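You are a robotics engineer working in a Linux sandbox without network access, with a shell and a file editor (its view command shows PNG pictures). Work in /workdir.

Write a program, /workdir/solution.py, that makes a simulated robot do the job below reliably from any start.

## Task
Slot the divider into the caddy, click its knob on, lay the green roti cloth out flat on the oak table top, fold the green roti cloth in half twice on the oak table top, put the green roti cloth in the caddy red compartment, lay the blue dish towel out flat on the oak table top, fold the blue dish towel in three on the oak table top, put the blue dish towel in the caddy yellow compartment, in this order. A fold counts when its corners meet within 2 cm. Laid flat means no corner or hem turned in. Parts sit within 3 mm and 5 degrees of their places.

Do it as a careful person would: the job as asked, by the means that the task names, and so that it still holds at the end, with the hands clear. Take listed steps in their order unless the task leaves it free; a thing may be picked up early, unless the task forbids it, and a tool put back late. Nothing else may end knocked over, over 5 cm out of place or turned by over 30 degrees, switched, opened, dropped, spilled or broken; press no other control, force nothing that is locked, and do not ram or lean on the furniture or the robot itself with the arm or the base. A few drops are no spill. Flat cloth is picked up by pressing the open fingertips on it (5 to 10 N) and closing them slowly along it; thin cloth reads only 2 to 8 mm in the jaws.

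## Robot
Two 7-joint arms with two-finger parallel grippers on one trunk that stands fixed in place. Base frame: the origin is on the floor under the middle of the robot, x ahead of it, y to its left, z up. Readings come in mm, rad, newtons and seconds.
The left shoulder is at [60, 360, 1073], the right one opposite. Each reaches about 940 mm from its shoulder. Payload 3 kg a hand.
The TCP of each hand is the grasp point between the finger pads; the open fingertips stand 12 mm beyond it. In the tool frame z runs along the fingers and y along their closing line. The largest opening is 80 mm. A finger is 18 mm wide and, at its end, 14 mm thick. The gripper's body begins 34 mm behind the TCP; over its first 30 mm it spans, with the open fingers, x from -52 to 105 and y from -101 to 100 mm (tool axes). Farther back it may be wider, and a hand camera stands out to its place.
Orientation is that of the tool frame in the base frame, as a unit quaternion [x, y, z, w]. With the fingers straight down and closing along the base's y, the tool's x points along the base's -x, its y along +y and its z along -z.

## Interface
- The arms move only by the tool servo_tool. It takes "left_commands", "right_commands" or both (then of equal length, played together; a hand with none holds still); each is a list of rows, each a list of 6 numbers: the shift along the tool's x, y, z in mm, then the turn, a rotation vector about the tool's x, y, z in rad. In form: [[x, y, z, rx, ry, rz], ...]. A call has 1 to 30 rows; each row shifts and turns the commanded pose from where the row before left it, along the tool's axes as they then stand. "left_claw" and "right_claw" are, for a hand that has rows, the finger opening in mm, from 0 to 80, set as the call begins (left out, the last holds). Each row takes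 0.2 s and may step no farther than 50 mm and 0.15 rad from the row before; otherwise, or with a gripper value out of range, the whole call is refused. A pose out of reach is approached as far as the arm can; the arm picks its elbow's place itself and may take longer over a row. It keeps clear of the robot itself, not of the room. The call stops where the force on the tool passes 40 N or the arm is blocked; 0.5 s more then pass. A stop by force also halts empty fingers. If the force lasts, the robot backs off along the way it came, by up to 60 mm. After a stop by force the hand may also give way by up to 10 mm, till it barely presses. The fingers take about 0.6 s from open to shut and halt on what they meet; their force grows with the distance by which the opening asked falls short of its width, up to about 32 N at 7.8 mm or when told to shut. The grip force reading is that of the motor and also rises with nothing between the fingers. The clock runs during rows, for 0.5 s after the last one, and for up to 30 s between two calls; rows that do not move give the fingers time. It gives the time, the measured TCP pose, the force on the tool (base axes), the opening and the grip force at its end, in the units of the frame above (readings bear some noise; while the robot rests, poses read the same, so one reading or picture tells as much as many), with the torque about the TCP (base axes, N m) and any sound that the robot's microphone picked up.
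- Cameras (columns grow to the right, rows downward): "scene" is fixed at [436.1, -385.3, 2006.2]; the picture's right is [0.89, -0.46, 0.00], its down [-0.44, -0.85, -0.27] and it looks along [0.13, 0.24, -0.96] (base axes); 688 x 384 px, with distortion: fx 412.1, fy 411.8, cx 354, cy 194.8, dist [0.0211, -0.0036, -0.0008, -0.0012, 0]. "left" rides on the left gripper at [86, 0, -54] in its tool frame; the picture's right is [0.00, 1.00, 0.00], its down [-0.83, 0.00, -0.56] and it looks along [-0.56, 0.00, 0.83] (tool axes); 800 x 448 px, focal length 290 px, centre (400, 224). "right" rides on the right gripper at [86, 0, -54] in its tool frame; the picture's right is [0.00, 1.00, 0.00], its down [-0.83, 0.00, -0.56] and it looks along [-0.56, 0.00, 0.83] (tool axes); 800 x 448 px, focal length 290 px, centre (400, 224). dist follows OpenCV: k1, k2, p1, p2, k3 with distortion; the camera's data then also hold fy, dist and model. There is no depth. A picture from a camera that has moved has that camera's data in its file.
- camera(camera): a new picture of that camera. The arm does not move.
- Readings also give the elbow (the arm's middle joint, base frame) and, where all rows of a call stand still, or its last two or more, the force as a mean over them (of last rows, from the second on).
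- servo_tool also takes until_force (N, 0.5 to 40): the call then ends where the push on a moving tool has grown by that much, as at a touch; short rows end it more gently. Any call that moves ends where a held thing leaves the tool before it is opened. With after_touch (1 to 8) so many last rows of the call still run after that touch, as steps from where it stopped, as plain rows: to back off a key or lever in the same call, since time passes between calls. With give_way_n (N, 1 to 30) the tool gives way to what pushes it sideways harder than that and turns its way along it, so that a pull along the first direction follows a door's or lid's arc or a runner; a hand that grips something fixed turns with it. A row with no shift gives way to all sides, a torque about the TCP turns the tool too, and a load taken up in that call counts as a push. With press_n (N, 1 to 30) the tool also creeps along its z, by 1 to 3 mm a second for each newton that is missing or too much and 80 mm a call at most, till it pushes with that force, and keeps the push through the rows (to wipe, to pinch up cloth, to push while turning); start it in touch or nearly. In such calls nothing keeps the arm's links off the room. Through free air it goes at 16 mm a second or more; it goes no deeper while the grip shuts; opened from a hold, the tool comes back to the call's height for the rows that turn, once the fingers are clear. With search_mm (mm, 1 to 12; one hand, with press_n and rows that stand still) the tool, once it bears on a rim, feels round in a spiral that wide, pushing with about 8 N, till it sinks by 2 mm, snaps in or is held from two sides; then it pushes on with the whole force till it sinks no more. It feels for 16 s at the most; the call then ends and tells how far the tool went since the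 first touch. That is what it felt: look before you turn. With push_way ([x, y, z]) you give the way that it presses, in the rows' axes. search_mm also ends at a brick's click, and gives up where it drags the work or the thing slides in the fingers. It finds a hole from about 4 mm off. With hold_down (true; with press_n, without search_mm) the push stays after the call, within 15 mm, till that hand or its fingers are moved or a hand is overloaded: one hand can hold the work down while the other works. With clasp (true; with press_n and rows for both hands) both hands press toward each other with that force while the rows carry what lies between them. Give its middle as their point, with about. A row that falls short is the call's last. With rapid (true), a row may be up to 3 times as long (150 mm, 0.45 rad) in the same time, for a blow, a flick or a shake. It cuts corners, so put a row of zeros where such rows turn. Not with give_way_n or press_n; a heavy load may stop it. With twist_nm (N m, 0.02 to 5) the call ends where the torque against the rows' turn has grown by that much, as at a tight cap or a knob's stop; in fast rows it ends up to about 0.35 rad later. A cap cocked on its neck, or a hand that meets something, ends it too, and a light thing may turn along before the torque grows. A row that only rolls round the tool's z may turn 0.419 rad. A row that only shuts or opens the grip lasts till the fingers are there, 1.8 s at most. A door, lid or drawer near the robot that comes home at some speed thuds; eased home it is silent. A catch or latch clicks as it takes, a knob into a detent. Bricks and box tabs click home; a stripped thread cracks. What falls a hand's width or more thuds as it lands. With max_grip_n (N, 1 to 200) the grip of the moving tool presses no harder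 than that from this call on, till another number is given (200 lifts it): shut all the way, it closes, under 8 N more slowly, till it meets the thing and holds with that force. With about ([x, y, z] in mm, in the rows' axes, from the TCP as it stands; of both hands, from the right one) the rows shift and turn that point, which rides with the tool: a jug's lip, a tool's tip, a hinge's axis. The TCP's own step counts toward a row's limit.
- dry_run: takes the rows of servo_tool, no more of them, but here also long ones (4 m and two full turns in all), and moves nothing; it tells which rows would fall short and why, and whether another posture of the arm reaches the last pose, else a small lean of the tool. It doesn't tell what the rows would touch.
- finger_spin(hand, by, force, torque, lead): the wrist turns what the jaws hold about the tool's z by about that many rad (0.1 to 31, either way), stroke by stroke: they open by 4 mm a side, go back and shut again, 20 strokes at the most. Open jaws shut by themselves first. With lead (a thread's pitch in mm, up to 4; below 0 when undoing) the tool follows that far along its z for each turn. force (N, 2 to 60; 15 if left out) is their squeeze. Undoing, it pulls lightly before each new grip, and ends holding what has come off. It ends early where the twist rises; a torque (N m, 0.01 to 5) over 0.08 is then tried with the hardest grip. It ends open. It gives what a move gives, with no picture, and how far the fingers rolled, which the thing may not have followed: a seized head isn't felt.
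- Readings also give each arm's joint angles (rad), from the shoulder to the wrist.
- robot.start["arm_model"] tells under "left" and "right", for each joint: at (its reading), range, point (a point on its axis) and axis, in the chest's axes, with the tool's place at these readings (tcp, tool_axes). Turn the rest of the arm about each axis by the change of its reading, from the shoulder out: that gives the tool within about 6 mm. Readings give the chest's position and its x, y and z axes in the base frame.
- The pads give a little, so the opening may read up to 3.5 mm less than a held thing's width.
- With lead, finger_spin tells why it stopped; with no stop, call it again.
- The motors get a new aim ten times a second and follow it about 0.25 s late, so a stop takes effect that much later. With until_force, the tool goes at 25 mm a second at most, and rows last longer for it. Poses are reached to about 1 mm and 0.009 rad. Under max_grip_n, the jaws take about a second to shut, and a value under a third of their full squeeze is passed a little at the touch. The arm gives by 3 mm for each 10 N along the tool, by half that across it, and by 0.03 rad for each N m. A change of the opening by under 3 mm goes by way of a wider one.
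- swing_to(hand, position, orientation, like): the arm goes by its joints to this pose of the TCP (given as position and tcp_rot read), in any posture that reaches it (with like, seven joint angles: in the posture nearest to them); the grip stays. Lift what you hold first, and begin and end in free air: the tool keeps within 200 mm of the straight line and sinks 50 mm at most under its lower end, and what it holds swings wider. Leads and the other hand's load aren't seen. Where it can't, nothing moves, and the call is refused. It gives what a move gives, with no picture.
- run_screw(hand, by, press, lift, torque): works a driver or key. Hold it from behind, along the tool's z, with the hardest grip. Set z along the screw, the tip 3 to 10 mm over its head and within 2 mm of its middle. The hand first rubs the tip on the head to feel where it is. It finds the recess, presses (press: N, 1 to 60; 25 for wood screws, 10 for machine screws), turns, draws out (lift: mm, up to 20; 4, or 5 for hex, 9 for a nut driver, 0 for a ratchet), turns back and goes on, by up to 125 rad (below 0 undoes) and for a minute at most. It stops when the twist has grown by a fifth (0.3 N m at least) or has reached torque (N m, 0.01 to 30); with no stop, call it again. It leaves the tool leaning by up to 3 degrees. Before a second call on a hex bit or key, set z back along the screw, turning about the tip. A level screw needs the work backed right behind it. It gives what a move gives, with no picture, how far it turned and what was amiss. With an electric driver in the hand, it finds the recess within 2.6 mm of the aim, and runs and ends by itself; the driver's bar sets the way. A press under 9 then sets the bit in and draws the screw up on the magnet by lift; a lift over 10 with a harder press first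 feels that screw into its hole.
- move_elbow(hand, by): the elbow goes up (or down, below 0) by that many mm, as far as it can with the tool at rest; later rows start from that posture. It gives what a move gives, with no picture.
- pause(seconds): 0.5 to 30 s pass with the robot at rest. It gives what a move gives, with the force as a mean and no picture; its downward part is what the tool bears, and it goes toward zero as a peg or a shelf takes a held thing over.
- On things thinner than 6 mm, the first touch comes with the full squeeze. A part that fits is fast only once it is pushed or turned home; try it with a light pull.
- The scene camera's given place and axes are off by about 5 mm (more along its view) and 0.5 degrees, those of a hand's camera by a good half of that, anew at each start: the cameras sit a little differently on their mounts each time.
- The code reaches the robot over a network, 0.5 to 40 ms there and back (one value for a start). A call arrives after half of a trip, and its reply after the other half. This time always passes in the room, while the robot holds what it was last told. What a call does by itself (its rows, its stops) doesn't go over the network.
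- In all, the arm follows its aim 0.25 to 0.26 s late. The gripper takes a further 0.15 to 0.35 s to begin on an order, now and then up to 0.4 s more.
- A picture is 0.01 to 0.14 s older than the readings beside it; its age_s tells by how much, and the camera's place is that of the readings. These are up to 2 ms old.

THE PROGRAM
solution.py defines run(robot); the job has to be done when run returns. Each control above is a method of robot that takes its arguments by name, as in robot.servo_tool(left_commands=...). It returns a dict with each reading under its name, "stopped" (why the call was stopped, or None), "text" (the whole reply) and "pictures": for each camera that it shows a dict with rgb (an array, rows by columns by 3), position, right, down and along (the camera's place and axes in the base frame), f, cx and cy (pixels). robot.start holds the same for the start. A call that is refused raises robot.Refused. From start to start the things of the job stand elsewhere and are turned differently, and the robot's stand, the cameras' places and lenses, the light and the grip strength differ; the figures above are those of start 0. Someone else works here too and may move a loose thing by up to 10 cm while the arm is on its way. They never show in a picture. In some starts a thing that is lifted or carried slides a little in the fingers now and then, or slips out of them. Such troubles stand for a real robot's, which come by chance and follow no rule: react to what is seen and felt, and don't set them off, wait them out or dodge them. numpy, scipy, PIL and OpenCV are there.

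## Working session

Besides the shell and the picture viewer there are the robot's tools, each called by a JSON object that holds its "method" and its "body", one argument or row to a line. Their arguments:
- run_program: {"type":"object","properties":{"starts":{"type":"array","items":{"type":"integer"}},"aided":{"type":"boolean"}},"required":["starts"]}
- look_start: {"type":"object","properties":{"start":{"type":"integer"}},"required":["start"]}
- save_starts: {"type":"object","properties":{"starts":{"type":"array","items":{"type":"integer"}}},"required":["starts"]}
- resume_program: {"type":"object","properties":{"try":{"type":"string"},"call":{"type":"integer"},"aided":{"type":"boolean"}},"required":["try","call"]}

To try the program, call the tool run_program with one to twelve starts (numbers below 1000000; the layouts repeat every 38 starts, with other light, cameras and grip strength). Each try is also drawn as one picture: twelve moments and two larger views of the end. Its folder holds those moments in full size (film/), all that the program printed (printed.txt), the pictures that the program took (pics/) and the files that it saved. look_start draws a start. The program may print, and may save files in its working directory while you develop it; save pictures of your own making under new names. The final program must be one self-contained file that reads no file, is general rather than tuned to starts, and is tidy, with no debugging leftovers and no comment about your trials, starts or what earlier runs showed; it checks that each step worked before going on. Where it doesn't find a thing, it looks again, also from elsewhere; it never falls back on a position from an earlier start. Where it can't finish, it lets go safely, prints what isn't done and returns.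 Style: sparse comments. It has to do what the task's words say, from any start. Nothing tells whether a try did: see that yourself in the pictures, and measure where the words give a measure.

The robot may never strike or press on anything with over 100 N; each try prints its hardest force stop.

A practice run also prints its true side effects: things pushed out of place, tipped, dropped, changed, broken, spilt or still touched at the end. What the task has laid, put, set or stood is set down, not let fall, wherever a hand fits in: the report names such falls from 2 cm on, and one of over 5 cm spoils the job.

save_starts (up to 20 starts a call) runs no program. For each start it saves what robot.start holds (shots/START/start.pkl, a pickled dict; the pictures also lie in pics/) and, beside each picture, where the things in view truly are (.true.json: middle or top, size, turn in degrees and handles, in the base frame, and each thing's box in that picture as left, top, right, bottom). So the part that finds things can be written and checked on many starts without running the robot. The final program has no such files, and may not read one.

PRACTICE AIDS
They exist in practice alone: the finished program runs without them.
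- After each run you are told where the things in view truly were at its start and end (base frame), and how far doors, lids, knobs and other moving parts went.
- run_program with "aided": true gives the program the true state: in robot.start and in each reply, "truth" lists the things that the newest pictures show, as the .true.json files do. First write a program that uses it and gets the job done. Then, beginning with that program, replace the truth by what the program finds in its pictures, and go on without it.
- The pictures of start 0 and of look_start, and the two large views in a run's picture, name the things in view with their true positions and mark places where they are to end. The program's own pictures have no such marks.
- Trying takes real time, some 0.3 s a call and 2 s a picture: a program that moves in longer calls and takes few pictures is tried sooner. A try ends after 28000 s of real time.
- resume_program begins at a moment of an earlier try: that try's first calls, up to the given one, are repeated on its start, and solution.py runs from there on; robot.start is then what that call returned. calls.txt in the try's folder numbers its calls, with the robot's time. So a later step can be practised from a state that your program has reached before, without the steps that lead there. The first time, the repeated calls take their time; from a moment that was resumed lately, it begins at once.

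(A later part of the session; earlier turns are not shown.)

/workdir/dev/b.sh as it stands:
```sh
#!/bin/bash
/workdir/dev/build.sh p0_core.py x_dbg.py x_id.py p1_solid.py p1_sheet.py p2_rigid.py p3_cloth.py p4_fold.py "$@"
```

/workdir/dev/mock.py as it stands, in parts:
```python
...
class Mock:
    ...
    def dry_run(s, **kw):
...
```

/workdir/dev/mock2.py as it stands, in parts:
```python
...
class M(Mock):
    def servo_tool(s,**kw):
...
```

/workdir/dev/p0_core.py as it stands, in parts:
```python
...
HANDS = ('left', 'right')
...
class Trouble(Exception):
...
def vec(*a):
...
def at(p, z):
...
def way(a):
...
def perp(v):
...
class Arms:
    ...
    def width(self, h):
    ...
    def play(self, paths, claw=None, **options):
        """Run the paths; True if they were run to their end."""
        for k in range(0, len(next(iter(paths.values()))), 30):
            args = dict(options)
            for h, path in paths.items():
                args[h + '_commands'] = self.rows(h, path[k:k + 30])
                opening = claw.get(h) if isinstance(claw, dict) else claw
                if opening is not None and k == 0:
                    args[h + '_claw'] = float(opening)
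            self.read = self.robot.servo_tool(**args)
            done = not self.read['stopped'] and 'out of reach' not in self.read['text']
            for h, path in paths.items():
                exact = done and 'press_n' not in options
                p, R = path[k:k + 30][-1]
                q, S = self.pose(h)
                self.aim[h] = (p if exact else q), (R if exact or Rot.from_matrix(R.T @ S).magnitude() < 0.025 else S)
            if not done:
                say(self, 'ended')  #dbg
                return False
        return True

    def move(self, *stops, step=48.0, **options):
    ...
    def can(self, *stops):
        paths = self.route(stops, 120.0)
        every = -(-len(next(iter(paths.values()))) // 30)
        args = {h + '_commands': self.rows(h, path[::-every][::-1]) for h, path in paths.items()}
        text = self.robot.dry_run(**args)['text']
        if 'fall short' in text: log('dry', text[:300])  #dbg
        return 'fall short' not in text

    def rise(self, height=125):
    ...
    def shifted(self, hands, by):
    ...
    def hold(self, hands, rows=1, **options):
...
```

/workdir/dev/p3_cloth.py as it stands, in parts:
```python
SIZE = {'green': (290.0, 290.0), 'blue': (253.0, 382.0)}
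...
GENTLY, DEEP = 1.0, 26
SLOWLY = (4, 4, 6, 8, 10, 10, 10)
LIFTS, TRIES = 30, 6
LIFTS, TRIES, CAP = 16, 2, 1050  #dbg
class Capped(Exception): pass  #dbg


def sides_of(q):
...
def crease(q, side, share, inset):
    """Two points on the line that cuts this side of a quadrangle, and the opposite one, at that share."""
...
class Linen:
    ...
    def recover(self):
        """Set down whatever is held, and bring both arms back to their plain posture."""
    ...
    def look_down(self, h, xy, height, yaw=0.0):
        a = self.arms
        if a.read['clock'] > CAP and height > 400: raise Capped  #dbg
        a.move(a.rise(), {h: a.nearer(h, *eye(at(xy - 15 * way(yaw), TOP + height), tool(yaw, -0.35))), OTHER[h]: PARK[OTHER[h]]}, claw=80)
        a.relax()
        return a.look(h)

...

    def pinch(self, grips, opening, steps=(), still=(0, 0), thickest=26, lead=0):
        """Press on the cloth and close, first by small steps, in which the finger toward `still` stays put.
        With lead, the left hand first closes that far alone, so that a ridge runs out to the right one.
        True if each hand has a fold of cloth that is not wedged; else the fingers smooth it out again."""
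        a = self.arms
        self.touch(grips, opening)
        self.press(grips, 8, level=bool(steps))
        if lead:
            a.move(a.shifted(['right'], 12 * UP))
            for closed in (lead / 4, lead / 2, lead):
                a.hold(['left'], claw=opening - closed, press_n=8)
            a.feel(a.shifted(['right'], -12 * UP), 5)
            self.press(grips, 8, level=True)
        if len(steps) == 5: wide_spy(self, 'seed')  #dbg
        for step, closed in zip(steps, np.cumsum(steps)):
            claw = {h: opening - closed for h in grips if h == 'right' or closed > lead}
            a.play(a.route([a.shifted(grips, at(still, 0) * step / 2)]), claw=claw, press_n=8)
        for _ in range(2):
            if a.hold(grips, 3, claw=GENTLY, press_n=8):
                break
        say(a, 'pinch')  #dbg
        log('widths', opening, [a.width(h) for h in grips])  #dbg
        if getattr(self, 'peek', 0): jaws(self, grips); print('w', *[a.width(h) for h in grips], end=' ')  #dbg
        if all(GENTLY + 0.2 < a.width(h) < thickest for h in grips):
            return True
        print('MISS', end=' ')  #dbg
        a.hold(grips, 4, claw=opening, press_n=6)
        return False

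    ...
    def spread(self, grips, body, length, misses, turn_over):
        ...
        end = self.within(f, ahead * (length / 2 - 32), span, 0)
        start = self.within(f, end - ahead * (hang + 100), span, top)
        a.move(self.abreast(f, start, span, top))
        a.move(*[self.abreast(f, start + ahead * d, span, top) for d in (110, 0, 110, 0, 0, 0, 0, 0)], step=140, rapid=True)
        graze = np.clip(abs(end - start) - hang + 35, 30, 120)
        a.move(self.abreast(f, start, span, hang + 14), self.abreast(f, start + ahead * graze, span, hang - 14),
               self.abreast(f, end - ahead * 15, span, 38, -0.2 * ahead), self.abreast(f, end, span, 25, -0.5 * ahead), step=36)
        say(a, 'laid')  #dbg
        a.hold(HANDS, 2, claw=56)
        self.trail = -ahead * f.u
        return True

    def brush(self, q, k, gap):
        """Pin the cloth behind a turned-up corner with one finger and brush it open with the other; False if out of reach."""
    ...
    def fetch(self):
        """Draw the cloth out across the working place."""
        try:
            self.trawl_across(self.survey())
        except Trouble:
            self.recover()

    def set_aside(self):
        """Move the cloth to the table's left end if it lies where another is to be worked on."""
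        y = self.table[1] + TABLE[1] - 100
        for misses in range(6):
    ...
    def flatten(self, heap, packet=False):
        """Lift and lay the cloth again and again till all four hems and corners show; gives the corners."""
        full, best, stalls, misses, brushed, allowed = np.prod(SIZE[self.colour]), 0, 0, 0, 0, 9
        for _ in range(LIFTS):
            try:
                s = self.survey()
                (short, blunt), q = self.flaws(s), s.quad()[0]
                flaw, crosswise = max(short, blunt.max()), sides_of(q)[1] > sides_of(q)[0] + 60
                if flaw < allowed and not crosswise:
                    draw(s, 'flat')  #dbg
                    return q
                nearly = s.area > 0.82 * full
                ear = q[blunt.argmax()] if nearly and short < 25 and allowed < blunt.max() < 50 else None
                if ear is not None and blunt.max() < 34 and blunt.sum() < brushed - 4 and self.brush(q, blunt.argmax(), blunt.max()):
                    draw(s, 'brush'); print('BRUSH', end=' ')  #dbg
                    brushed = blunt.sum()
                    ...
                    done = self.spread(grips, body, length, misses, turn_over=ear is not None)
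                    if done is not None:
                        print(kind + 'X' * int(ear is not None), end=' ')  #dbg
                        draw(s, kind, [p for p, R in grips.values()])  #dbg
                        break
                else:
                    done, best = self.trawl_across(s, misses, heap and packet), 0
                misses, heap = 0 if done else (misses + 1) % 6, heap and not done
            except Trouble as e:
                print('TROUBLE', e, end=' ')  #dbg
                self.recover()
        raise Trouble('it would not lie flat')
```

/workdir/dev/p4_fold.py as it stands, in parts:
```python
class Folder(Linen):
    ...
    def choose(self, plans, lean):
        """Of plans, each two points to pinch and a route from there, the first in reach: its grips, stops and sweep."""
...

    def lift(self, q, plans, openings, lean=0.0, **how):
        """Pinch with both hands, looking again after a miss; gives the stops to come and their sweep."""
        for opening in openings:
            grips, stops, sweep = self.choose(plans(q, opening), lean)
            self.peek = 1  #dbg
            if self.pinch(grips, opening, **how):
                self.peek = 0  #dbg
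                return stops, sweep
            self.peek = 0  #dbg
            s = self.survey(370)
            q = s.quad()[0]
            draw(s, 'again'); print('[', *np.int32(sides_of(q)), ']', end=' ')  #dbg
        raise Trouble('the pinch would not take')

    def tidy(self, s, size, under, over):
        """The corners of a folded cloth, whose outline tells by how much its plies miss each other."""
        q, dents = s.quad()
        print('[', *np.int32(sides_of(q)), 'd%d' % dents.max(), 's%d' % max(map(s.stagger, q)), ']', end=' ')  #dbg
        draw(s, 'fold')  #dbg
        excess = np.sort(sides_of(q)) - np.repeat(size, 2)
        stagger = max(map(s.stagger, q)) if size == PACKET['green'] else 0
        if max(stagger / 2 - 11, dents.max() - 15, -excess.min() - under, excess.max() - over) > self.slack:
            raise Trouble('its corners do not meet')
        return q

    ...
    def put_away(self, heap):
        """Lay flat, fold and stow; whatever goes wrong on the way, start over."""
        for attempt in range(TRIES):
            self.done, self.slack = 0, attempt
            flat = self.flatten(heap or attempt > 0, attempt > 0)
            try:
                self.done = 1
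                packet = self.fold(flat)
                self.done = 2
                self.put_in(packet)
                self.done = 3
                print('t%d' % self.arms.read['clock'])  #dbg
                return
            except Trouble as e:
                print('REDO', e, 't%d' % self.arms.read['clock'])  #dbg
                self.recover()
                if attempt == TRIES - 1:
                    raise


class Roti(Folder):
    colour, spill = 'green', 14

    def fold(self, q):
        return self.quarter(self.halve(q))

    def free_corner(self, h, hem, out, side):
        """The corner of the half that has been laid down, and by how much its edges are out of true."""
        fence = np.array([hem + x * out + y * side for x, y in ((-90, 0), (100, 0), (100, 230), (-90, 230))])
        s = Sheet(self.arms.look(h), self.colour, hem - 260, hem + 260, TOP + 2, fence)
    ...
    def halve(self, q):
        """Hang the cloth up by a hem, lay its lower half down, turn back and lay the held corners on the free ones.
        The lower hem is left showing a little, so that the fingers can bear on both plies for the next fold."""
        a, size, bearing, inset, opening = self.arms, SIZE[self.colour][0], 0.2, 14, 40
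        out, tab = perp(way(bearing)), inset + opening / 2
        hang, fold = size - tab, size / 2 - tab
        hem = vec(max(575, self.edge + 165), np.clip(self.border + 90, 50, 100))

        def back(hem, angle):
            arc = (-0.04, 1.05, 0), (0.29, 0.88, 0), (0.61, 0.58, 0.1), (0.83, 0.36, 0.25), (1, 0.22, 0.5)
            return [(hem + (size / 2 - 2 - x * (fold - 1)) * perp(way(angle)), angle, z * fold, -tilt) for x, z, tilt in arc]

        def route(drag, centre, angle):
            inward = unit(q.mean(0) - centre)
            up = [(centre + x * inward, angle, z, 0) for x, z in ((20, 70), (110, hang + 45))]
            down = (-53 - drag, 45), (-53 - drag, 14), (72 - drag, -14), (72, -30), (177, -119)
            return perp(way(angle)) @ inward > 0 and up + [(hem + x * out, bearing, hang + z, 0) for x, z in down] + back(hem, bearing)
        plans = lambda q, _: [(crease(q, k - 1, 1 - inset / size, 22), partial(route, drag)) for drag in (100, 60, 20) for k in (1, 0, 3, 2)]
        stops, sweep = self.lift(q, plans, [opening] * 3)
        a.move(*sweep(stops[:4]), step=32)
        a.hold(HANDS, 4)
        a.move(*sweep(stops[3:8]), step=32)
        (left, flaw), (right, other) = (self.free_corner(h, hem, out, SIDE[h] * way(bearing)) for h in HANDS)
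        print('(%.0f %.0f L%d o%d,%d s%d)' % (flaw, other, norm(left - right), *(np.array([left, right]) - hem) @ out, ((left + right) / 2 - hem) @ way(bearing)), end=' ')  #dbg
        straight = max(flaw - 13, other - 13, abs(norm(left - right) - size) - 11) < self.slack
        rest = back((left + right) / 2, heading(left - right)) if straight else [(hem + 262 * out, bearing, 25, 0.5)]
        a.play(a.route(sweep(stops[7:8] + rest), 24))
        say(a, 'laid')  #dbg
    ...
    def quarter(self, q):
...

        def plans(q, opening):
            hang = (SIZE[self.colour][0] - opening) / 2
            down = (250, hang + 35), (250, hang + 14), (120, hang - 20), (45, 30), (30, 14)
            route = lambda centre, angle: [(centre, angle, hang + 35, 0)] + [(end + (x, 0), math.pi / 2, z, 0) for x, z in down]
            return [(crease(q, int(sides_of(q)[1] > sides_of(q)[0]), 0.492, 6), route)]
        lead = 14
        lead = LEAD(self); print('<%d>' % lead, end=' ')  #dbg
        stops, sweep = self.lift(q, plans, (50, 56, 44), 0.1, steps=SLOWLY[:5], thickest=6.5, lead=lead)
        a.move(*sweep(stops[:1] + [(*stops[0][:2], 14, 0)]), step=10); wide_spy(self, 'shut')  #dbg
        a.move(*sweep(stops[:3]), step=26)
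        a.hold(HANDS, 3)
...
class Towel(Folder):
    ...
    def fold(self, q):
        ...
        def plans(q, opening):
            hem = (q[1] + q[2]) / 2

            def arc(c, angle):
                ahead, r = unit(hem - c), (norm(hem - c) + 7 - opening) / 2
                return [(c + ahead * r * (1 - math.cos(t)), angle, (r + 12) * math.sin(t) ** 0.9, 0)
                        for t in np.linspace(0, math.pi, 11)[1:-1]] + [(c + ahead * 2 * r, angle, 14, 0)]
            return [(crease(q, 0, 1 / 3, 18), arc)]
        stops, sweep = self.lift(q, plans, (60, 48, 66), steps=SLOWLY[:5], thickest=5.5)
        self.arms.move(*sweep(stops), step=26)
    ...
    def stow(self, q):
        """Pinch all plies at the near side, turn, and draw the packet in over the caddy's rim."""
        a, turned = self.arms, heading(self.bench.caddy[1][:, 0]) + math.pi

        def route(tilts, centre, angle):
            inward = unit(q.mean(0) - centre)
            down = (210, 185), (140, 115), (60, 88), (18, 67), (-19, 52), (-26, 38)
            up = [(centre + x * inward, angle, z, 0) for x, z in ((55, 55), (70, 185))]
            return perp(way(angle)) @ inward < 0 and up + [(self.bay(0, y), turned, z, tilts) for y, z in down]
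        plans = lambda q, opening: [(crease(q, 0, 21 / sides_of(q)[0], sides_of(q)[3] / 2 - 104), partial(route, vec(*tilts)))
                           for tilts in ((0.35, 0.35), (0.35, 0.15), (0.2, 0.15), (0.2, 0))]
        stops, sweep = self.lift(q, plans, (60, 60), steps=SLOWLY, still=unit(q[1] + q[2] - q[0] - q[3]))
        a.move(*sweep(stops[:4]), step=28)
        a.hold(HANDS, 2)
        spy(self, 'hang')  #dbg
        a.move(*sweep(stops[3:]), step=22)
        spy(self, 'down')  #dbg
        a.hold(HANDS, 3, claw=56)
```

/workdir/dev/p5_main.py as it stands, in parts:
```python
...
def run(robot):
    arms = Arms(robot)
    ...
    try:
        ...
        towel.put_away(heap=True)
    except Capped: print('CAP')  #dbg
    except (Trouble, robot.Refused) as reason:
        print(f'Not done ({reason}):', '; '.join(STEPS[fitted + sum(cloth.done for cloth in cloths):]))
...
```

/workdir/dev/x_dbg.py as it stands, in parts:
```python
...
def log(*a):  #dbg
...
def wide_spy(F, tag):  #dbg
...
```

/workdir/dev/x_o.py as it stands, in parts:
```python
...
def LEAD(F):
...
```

View /workdir/view/a.png

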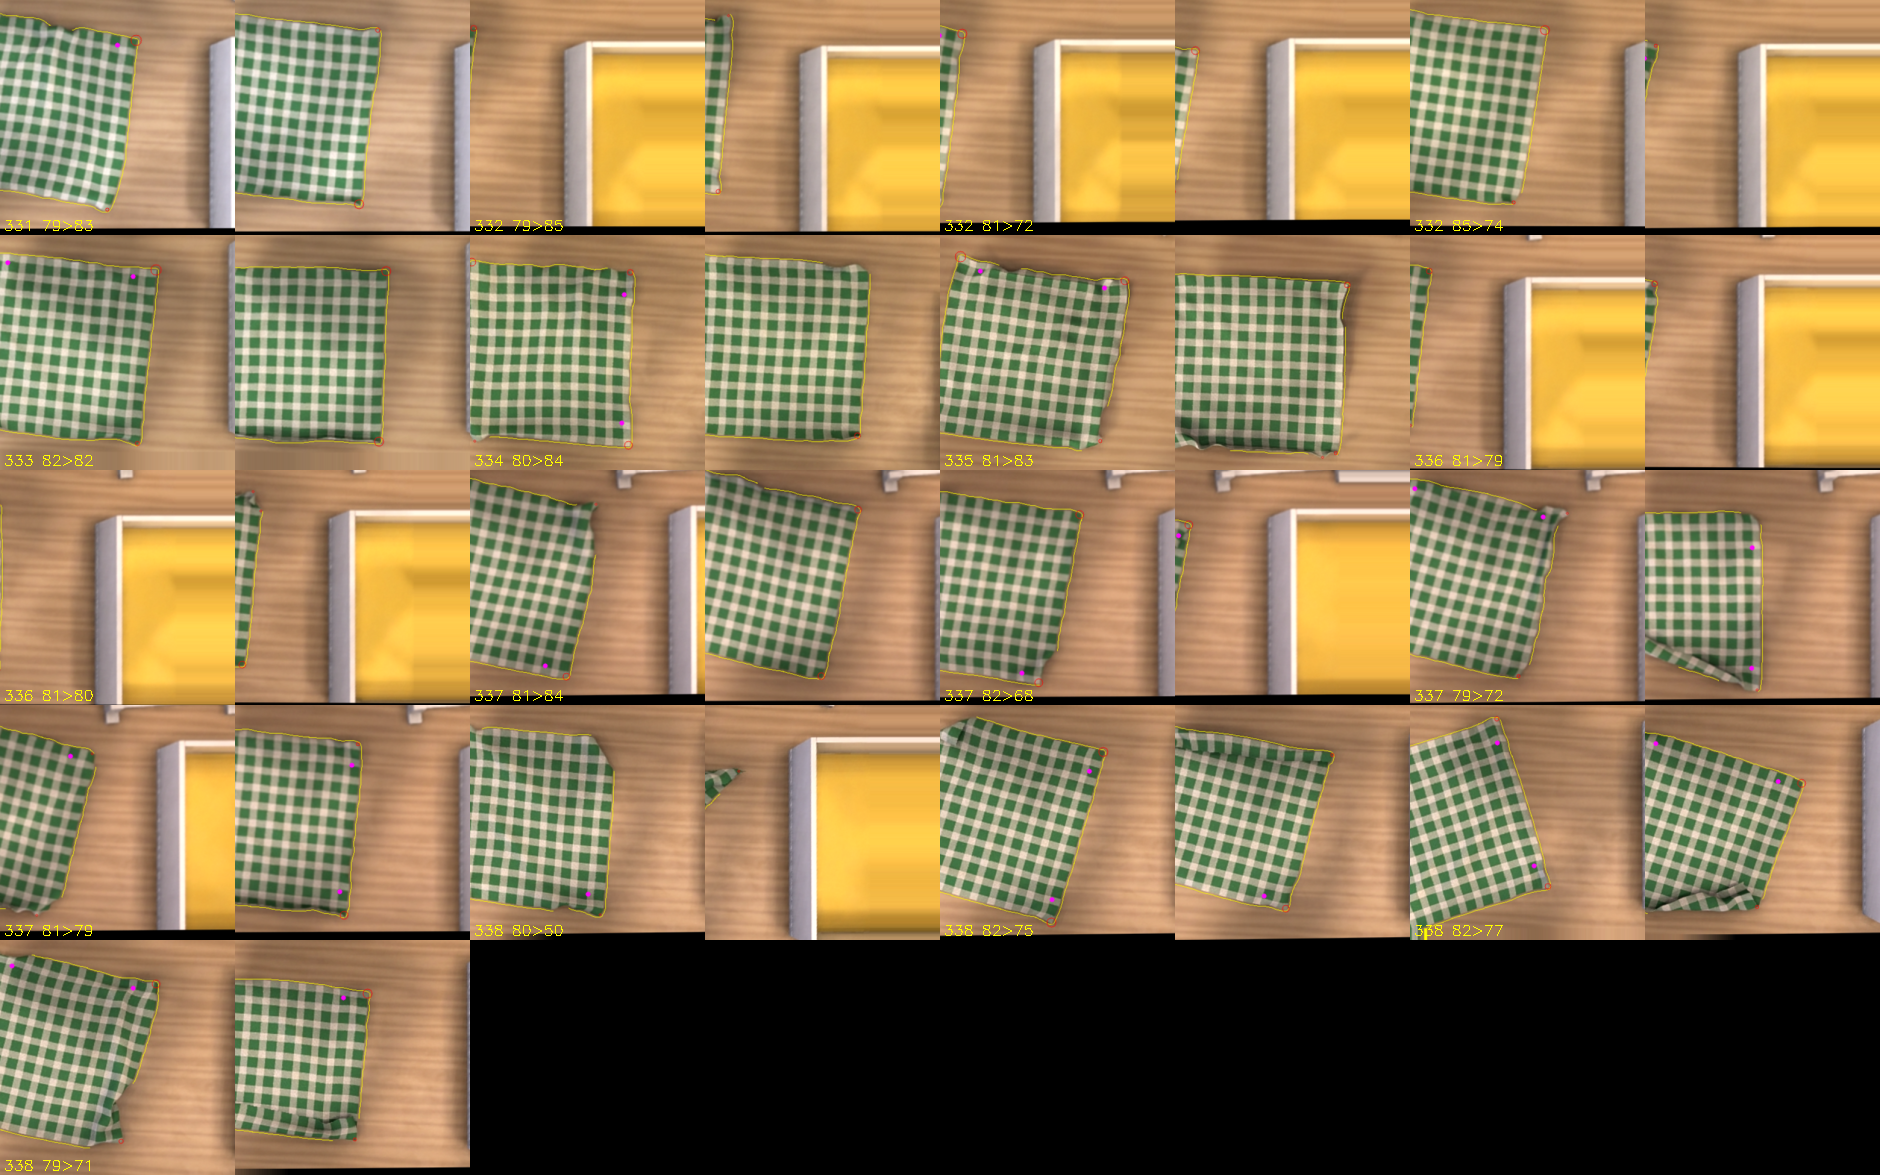

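```bash
cd /workdir/dev && cp p3_cloth.py old_p3_v047.py && cp p4_fold.py old_p4_v047.py && cp p0_core.py old_p0_v047.py && python - <<'E'
def sub(f, pairs):
    s=open(f).read()
    for a,b in pairs:
        assert s.count(a)==1,(f,a,s.count(a))
        s=s.replace(a,b)
    open(f,'w').write(s)
sub('p0_core.py',[
("            self.read = self.robot.servo_tool(**args)\n",
 "            try:\n                self.read = self.robot.servo_tool(**args)\n            except self.robot.Refused as reason:\n                raise Trouble(str(reason)) from reason\n"),
("        text = self.robot.dry_run(**args)['text']\n        if 'fall short' in text: log('dry', text[:300])  #dbg\n        return 'fall short' not in text\n",
 "        try:\n            return 'fall short' not in self.robot.dry_run(**args)['text']\n        except self.robot.Refused:\n            return False\n"),
])
sub('p3_cloth.py',[
("LIFTS, TRIES = 30, 6\n","LIFTS, TRIES, PATIENCE = 30, 8, 1900\n"),
("LIFTS, TRIES, CAP = 16, 2, 1050  #dbg\nclass Capped(Exception): pass  #dbg\n",""),
("        if a.read['clock'] > CAP and height > 400: raise Capped  #dbg\n",""),
("still=(0, 0), thickest=26, lead=0):","still=(0, 0), thinnest=(0.2, 0.2), thickest=26, lead=0):"),
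("        if all(GENTLY + 0.2 < a.width(h) < thickest for h in grips):","        if all(GENTLY + least < a.width(h) < thickest for h, least in zip(HANDS, thinnest) if h in grips):"),
("        a.hold(HANDS, 2, claw=56)\n        self.trail = -ahead * f.u\n",
 "        a.hold(HANDS, 2, claw=56)\n        # The rear fingers wipe the hem forward, or it may fall back onto the cloth.\n        a.play(a.route([a.shifted(HANDS, at(45 * ahead * f.u, 0))], 23))\n        self.trail = -ahead * f.u\n"),
("        for _ in range(LIFTS):\n            try:\n","        for _ in range(LIFTS):\n            if self.arms.read['clock'] > PATIENCE:\n                break\n            try:\n"),
])
sub('p4_fold.py',[
('''    def lift(self, q, plans, openings, lean=0.0, **how):
        """Pinch with both hands, looking again after a miss; gives the stops to come and their sweep."""
        for opening in openings:
            grips, stops, sweep = self.choose(plans(q, opening), lean)
''','''    def lift(self, q, plans, tries, lean=0.0, **how):
        """Pinch with both hands, looking again after a miss; gives the stops to come and their sweep."""
        for opening, inset in tries:
            grips, stops, sweep = self.choose(plans(q, opening, inset), lean)
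'''),
("        a, size, bearing, inset, opening = self.arms, SIZE[self.colour][0], 0.2, 14, 40\n        out, tab = perp(way(bearing)), inset + opening / 2\n",
 "        a, size, bearing, tab = self.arms, SIZE[self.colour][0], 0.2, 34\n        out = perp(way(bearing))\n"),
("        plans = lambda q, _: [(crease(q, k - 1, 1 - inset / size, 22), partial(route, drag)) for drag in (100, 60, 20) for k in (1, 0, 3, 2)]\n        stops, sweep = self.lift(q, plans, [opening] * 3)\n",
 "\n        def plans(q, opening, inset):\n            share = 1 - (tab - opening / 2) / size\n            return [(crease(q, k - 1, share, inset), partial(route, drag)) for drag in (100, 60, 20) for k in (1, 0, 3, 2)]\n        stops, sweep = self.lift(q, plans, ((40, 22), (36, 26), (40, 30)), thickest=6.5)\n"),
("        def plans(q, opening):\n            hang =","        def plans(q, opening, inset):\n            hang ="),
("0.492, 6), route)]\n        lead = 14\n        lead = LEAD(self); print('<%d>' % lead, end=' ')  #dbg\n        stops, sweep = self.lift(q, plans, (50, 56, 44), 0.1, steps=SLOWLY[:5], thickest=6.5, lead=lead)\n        a.move(*sweep(stops[:1] + [(*stops[0][:2], 14, 0)]), step=10); wide_spy(self, 'shut')  #dbg\n",
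 "0.5, inset), route)]\n        tries = (56, 6), (62, 12), (46, 12), (54, 9)\n        stops, sweep = self.lift(q, plans, tries, 0.1, steps=SLOWLY[:5], thinnest=(0.2, 1.35), thickest=6.5, lead=18)\n"),
("        def plans(q, opening):\n            hem =","        def plans(q, opening, inset):\n            hem ="),
("crease(q, 0, 1 / 3, 18), arc)]\n        stops, sweep = self.lift(q, plans, (60, 48, 66), steps","crease(q, 0, 1 / 3, inset), arc)]\n        stops, sweep = self.lift(q, plans, ((58, 18), (46, 22), (64, 16), (50, 18)), steps"),
('''        plans = lambda q, opening: [(crease(q, 0, 21 / sides_of(q)[0], sides_of(q)[3] / 2 - 104), partial(route, vec(*tilts)))
                           for tilts in ((0.35, 0.35), (0.35, 0.15), (0.2, 0.15), (0.2, 0))]
        stops, sweep = self.lift(q, plans, (60, 60), steps''','''
        def plans(q, opening, inset):
            ends = crease(q, 0, inset / sides_of(q)[0], sides_of(q)[3] / 2 - 104)
            return [(ends, partial(route, vec(*tilts))) for tilts in ((0.35, 0.35), (0.35, 0.15), (0.2, 0.15), (0.2, 0))]
        stops, sweep = self.lift(q, plans, ((60, 21), (60, 24)), steps'''),
("                print('REDO', e, 't%d' % self.arms.read['clock'])  #dbg\n                self.recover()\n                if attempt == TRIES - 1:\n                    raise\n",
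 "                self.recover()\n                if attempt == TRIES - 1:\n                    raise\n                print(f'Starting over with the {self.colour} cloth: {reason}')\n"),
("            except Trouble as e:\n                self.recover()\n                if attempt","            except Trouble as reason:\n                self.recover()\n                if attempt"),
("colour, spill = 'green', 14","colour, spill = 'green', 16"),
("            raise Trouble('its corners do not meet')","            raise Trouble('its corners do not meet (outline %d, %d, %d, %d mm)' % tuple(sides_of(q)))"),
])
sub('p5_main.py',[
("    except Capped: print('CAP')  #dbg\n    except (Trouble, robot.Refused) as reason:","    except Exception as reason:"),
])
E
sed -n 1,125p p4_fold.py
```

```text
class Folder(Linen):
    """What the folding and stowing of both cloths have in common."""
    done = slack = 0

    def roomy(self, poses):
        return all(self.bench.room(p + HAND @ R.T, hollow=True) > 3 for p, R in poses)

    def choose(self, plans, lean):
        """Of plans, each two points to pinch and a route from there, the first in reach: its grips, stops and sweep."""
        for ends, route in plans:
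            for left, right in sorted((ends, ends[::-1]), key=lambda e: abs(wrap(heading(e[0] - e[1]) - 1.4))):
                centre, angle, span = (left + right) / 2, wrap(heading(left - right) - 1.5) + 1.5, norm(left - right)
                stops = -0.45 < angle < 3.4 and route(centre, angle)
                for first, splay in ((0, 0), (0, 0.12), (0, 0.22), (0.06, 0.12), (0.11, 0.22)) if stops else ():
                    grips = {h: self.grip(h, p, angle + math.pi * (h == 'left'), max(first, lean, splay_for(angle, span))) for h, p in zip(HANDS, (left, right))}
                    sweep = partial(self.sweep, span, splay=max(splay, lean))
                    poses = sweep([(centre, angle, 0, 0)] + stops)
                    if (all(grips.values()) and self.roomy(pose for both in poses for pose in both.values())
                            and self.arms.can(above(grips, 110), above(grips, 0), *poses)):
                        log('lift', centre, angle * 57.3, span, first * 100, splay * 100, stops[-1][3])  #dbg
                        return grips, [(centre, angle, 0, 0)] + stops, sweep
                    log('no', all(grips.values()), self.roomy(pose for both in poses for pose in both.values()))  #dbg
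        raise Trouble('it is out of reach')

    def lift(self, q, plans, tries, lean=0.0, **how):
        """Pinch with both hands, looking again after a miss; gives the stops to come and their sweep."""
        for opening, inset in tries:
            grips, stops, sweep = self.choose(plans(q, opening, inset), lean)
            self.peek = 1  #dbg
            if self.pinch(grips, opening, **how):
                self.peek = 0  #dbg
                return stops, sweep
            self.peek = 0  #dbg
            s = self.survey(370)
            q = s.quad()[0]
            draw(s, 'again'); print('[', *np.int32(sides_of(q)), ']', end=' ')  #dbg
        raise Trouble('the pinch would not take')

    def tidy(self, s, size, under, over):
        """The corners of a folded cloth, whose outline tells by how much its plies miss each other."""
        q, dents = s.quad()
        print('[', *np.int32(sides_of(q)), 'd%d' % dents.max(), 's%d' % max(map(s.stagger, q)), ']', end=' ')  #dbg
        draw(s, 'fold')  #dbg
        excess = np.sort(sides_of(q)) - np.repeat(size, 2)
        stagger = max(map(s.stagger, q)) if size == PACKET['green'] else 0
        if max(stagger / 2 - 11, dents.max() - 15, -excess.min() - under, excess.max() - over) > self.slack:
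            raise Trouble('its corners do not meet (outline %d, %d, %d, %d mm)' % tuple(sides_of(q)))
        return q

    def bay(self, x=0.0, y=0.0):
        return self.bench.inside(x, np.mean(BAY[self.colour]) + y, 0)[:2]

    def look_into_bay(self):
        """A view of the compartment from above, and whether the caddy was found in it."""
        view = self.look_down('right', self.bay(0, -25), 300, 1.57)
        return view, self.bench.refit(view)

    def put_in(self, q):
        if not self.look_into_bay()[1]:
            self.bench.find_caddy()
            self.look_into_bay()
        self.stow(q)
        self.last = self.bay()
        self.arms.move(self.arms.rise(150))
        self.arms.move({'left': PARK['left']})
        view, _ = self.look_into_bay()
        across = np.repeat(BAY[self.colour] + vec(2, -2), 2)
        fence = np.array([self.bench.inside(x * (HALF[0] - WALL - 2), y, 0)[:2] for x, y in zip((-1, 1, 1, -1), across)])
        s = Sheet(view, self.colour, np.maximum(self.bay() - 300, self.table - TABLE + 10), self.bay() + 300, TOP + FLOOR + 4, fence)
        if not s.area:
            raise Trouble('it is not in its compartment')
        self.tidy(s, PACKET[self.colour], 20, self.spill)

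    def put_away(self, heap):
        """Lay flat, fold and stow; whatever goes wrong on the way, start over."""
        for attempt in range(TRIES):
            self.done, self.slack = 0, attempt
            flat = self.flatten(heap or attempt > 0, attempt > 0)
            try:
                self.done = 1
                packet = self.fold(flat)
                self.done = 2
                self.put_in(packet)
                self.done = 3
                print('t%d' % self.arms.read['clock'])  #dbg
                return
            except Trouble as reason:
                self.recover()
                if attempt == TRIES - 1:
                    raise
                print(f'Starting over with the {self.colour} cloth: {reason}')


class Roti(Folder):
    colour, spill = 'green', 16

    def fold(self, q):
        return self.quarter(self.halve(q))

    def free_corner(self, h, hem, out, side):
        """The corner of the half that has been laid down, and by how much its edges are out of true."""
        fence = np.array([hem + x * out + y * side for x, y in ((-90, 0), (100, 0), (100, 230), (-90, 230))])
        s = Sheet(self.arms.look(h), self.colour, hem - 260, hem + 260, TOP + 2, fence)
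        if not s.area:
            return hem + 145 * side, math.inf
        draw(s, 'free' + h[0], [hem + 145 * side])  #dbg
        q, dents = s.quad()
        k = np.argmax(q @ (side - out))
        skew = unit(q[k - 1] - q[k]) @ unit(q[(k + 1) % 4] - q[k])
        return q[k], max(dents.max(), 55 * abs(skew)) + 20 * (not s.whole)

    def halve(self, q):
        """Hang the cloth up by a hem, lay its lower half down, turn back and lay the held corners on the free ones.
        The lower hem is left showing a little, so that the fingers can bear on both plies for the next fold."""
        a, size, bearing, tab = self.arms, SIZE[self.colour][0], 0.2, 34
        out = perp(way(bearing))
        hang, fold = size - tab, size / 2 - tab
        hem = vec(max(575, self.edge + 165), np.clip(self.border + 90, 50, 100))

        def back(hem, angle):
            arc = (-0.04, 1.05, 0), (0.29, 0.88, 0), (0.61, 0.58, 0.1), (0.83, 0.36, 0.25), (1, 0.22, 0.5)
            return [(hem + (size / 2 - 2 - x * (fold - 1)) * perp(way(angle)), angle, z * fold, -tilt) for x, z, tilt in arc]
```

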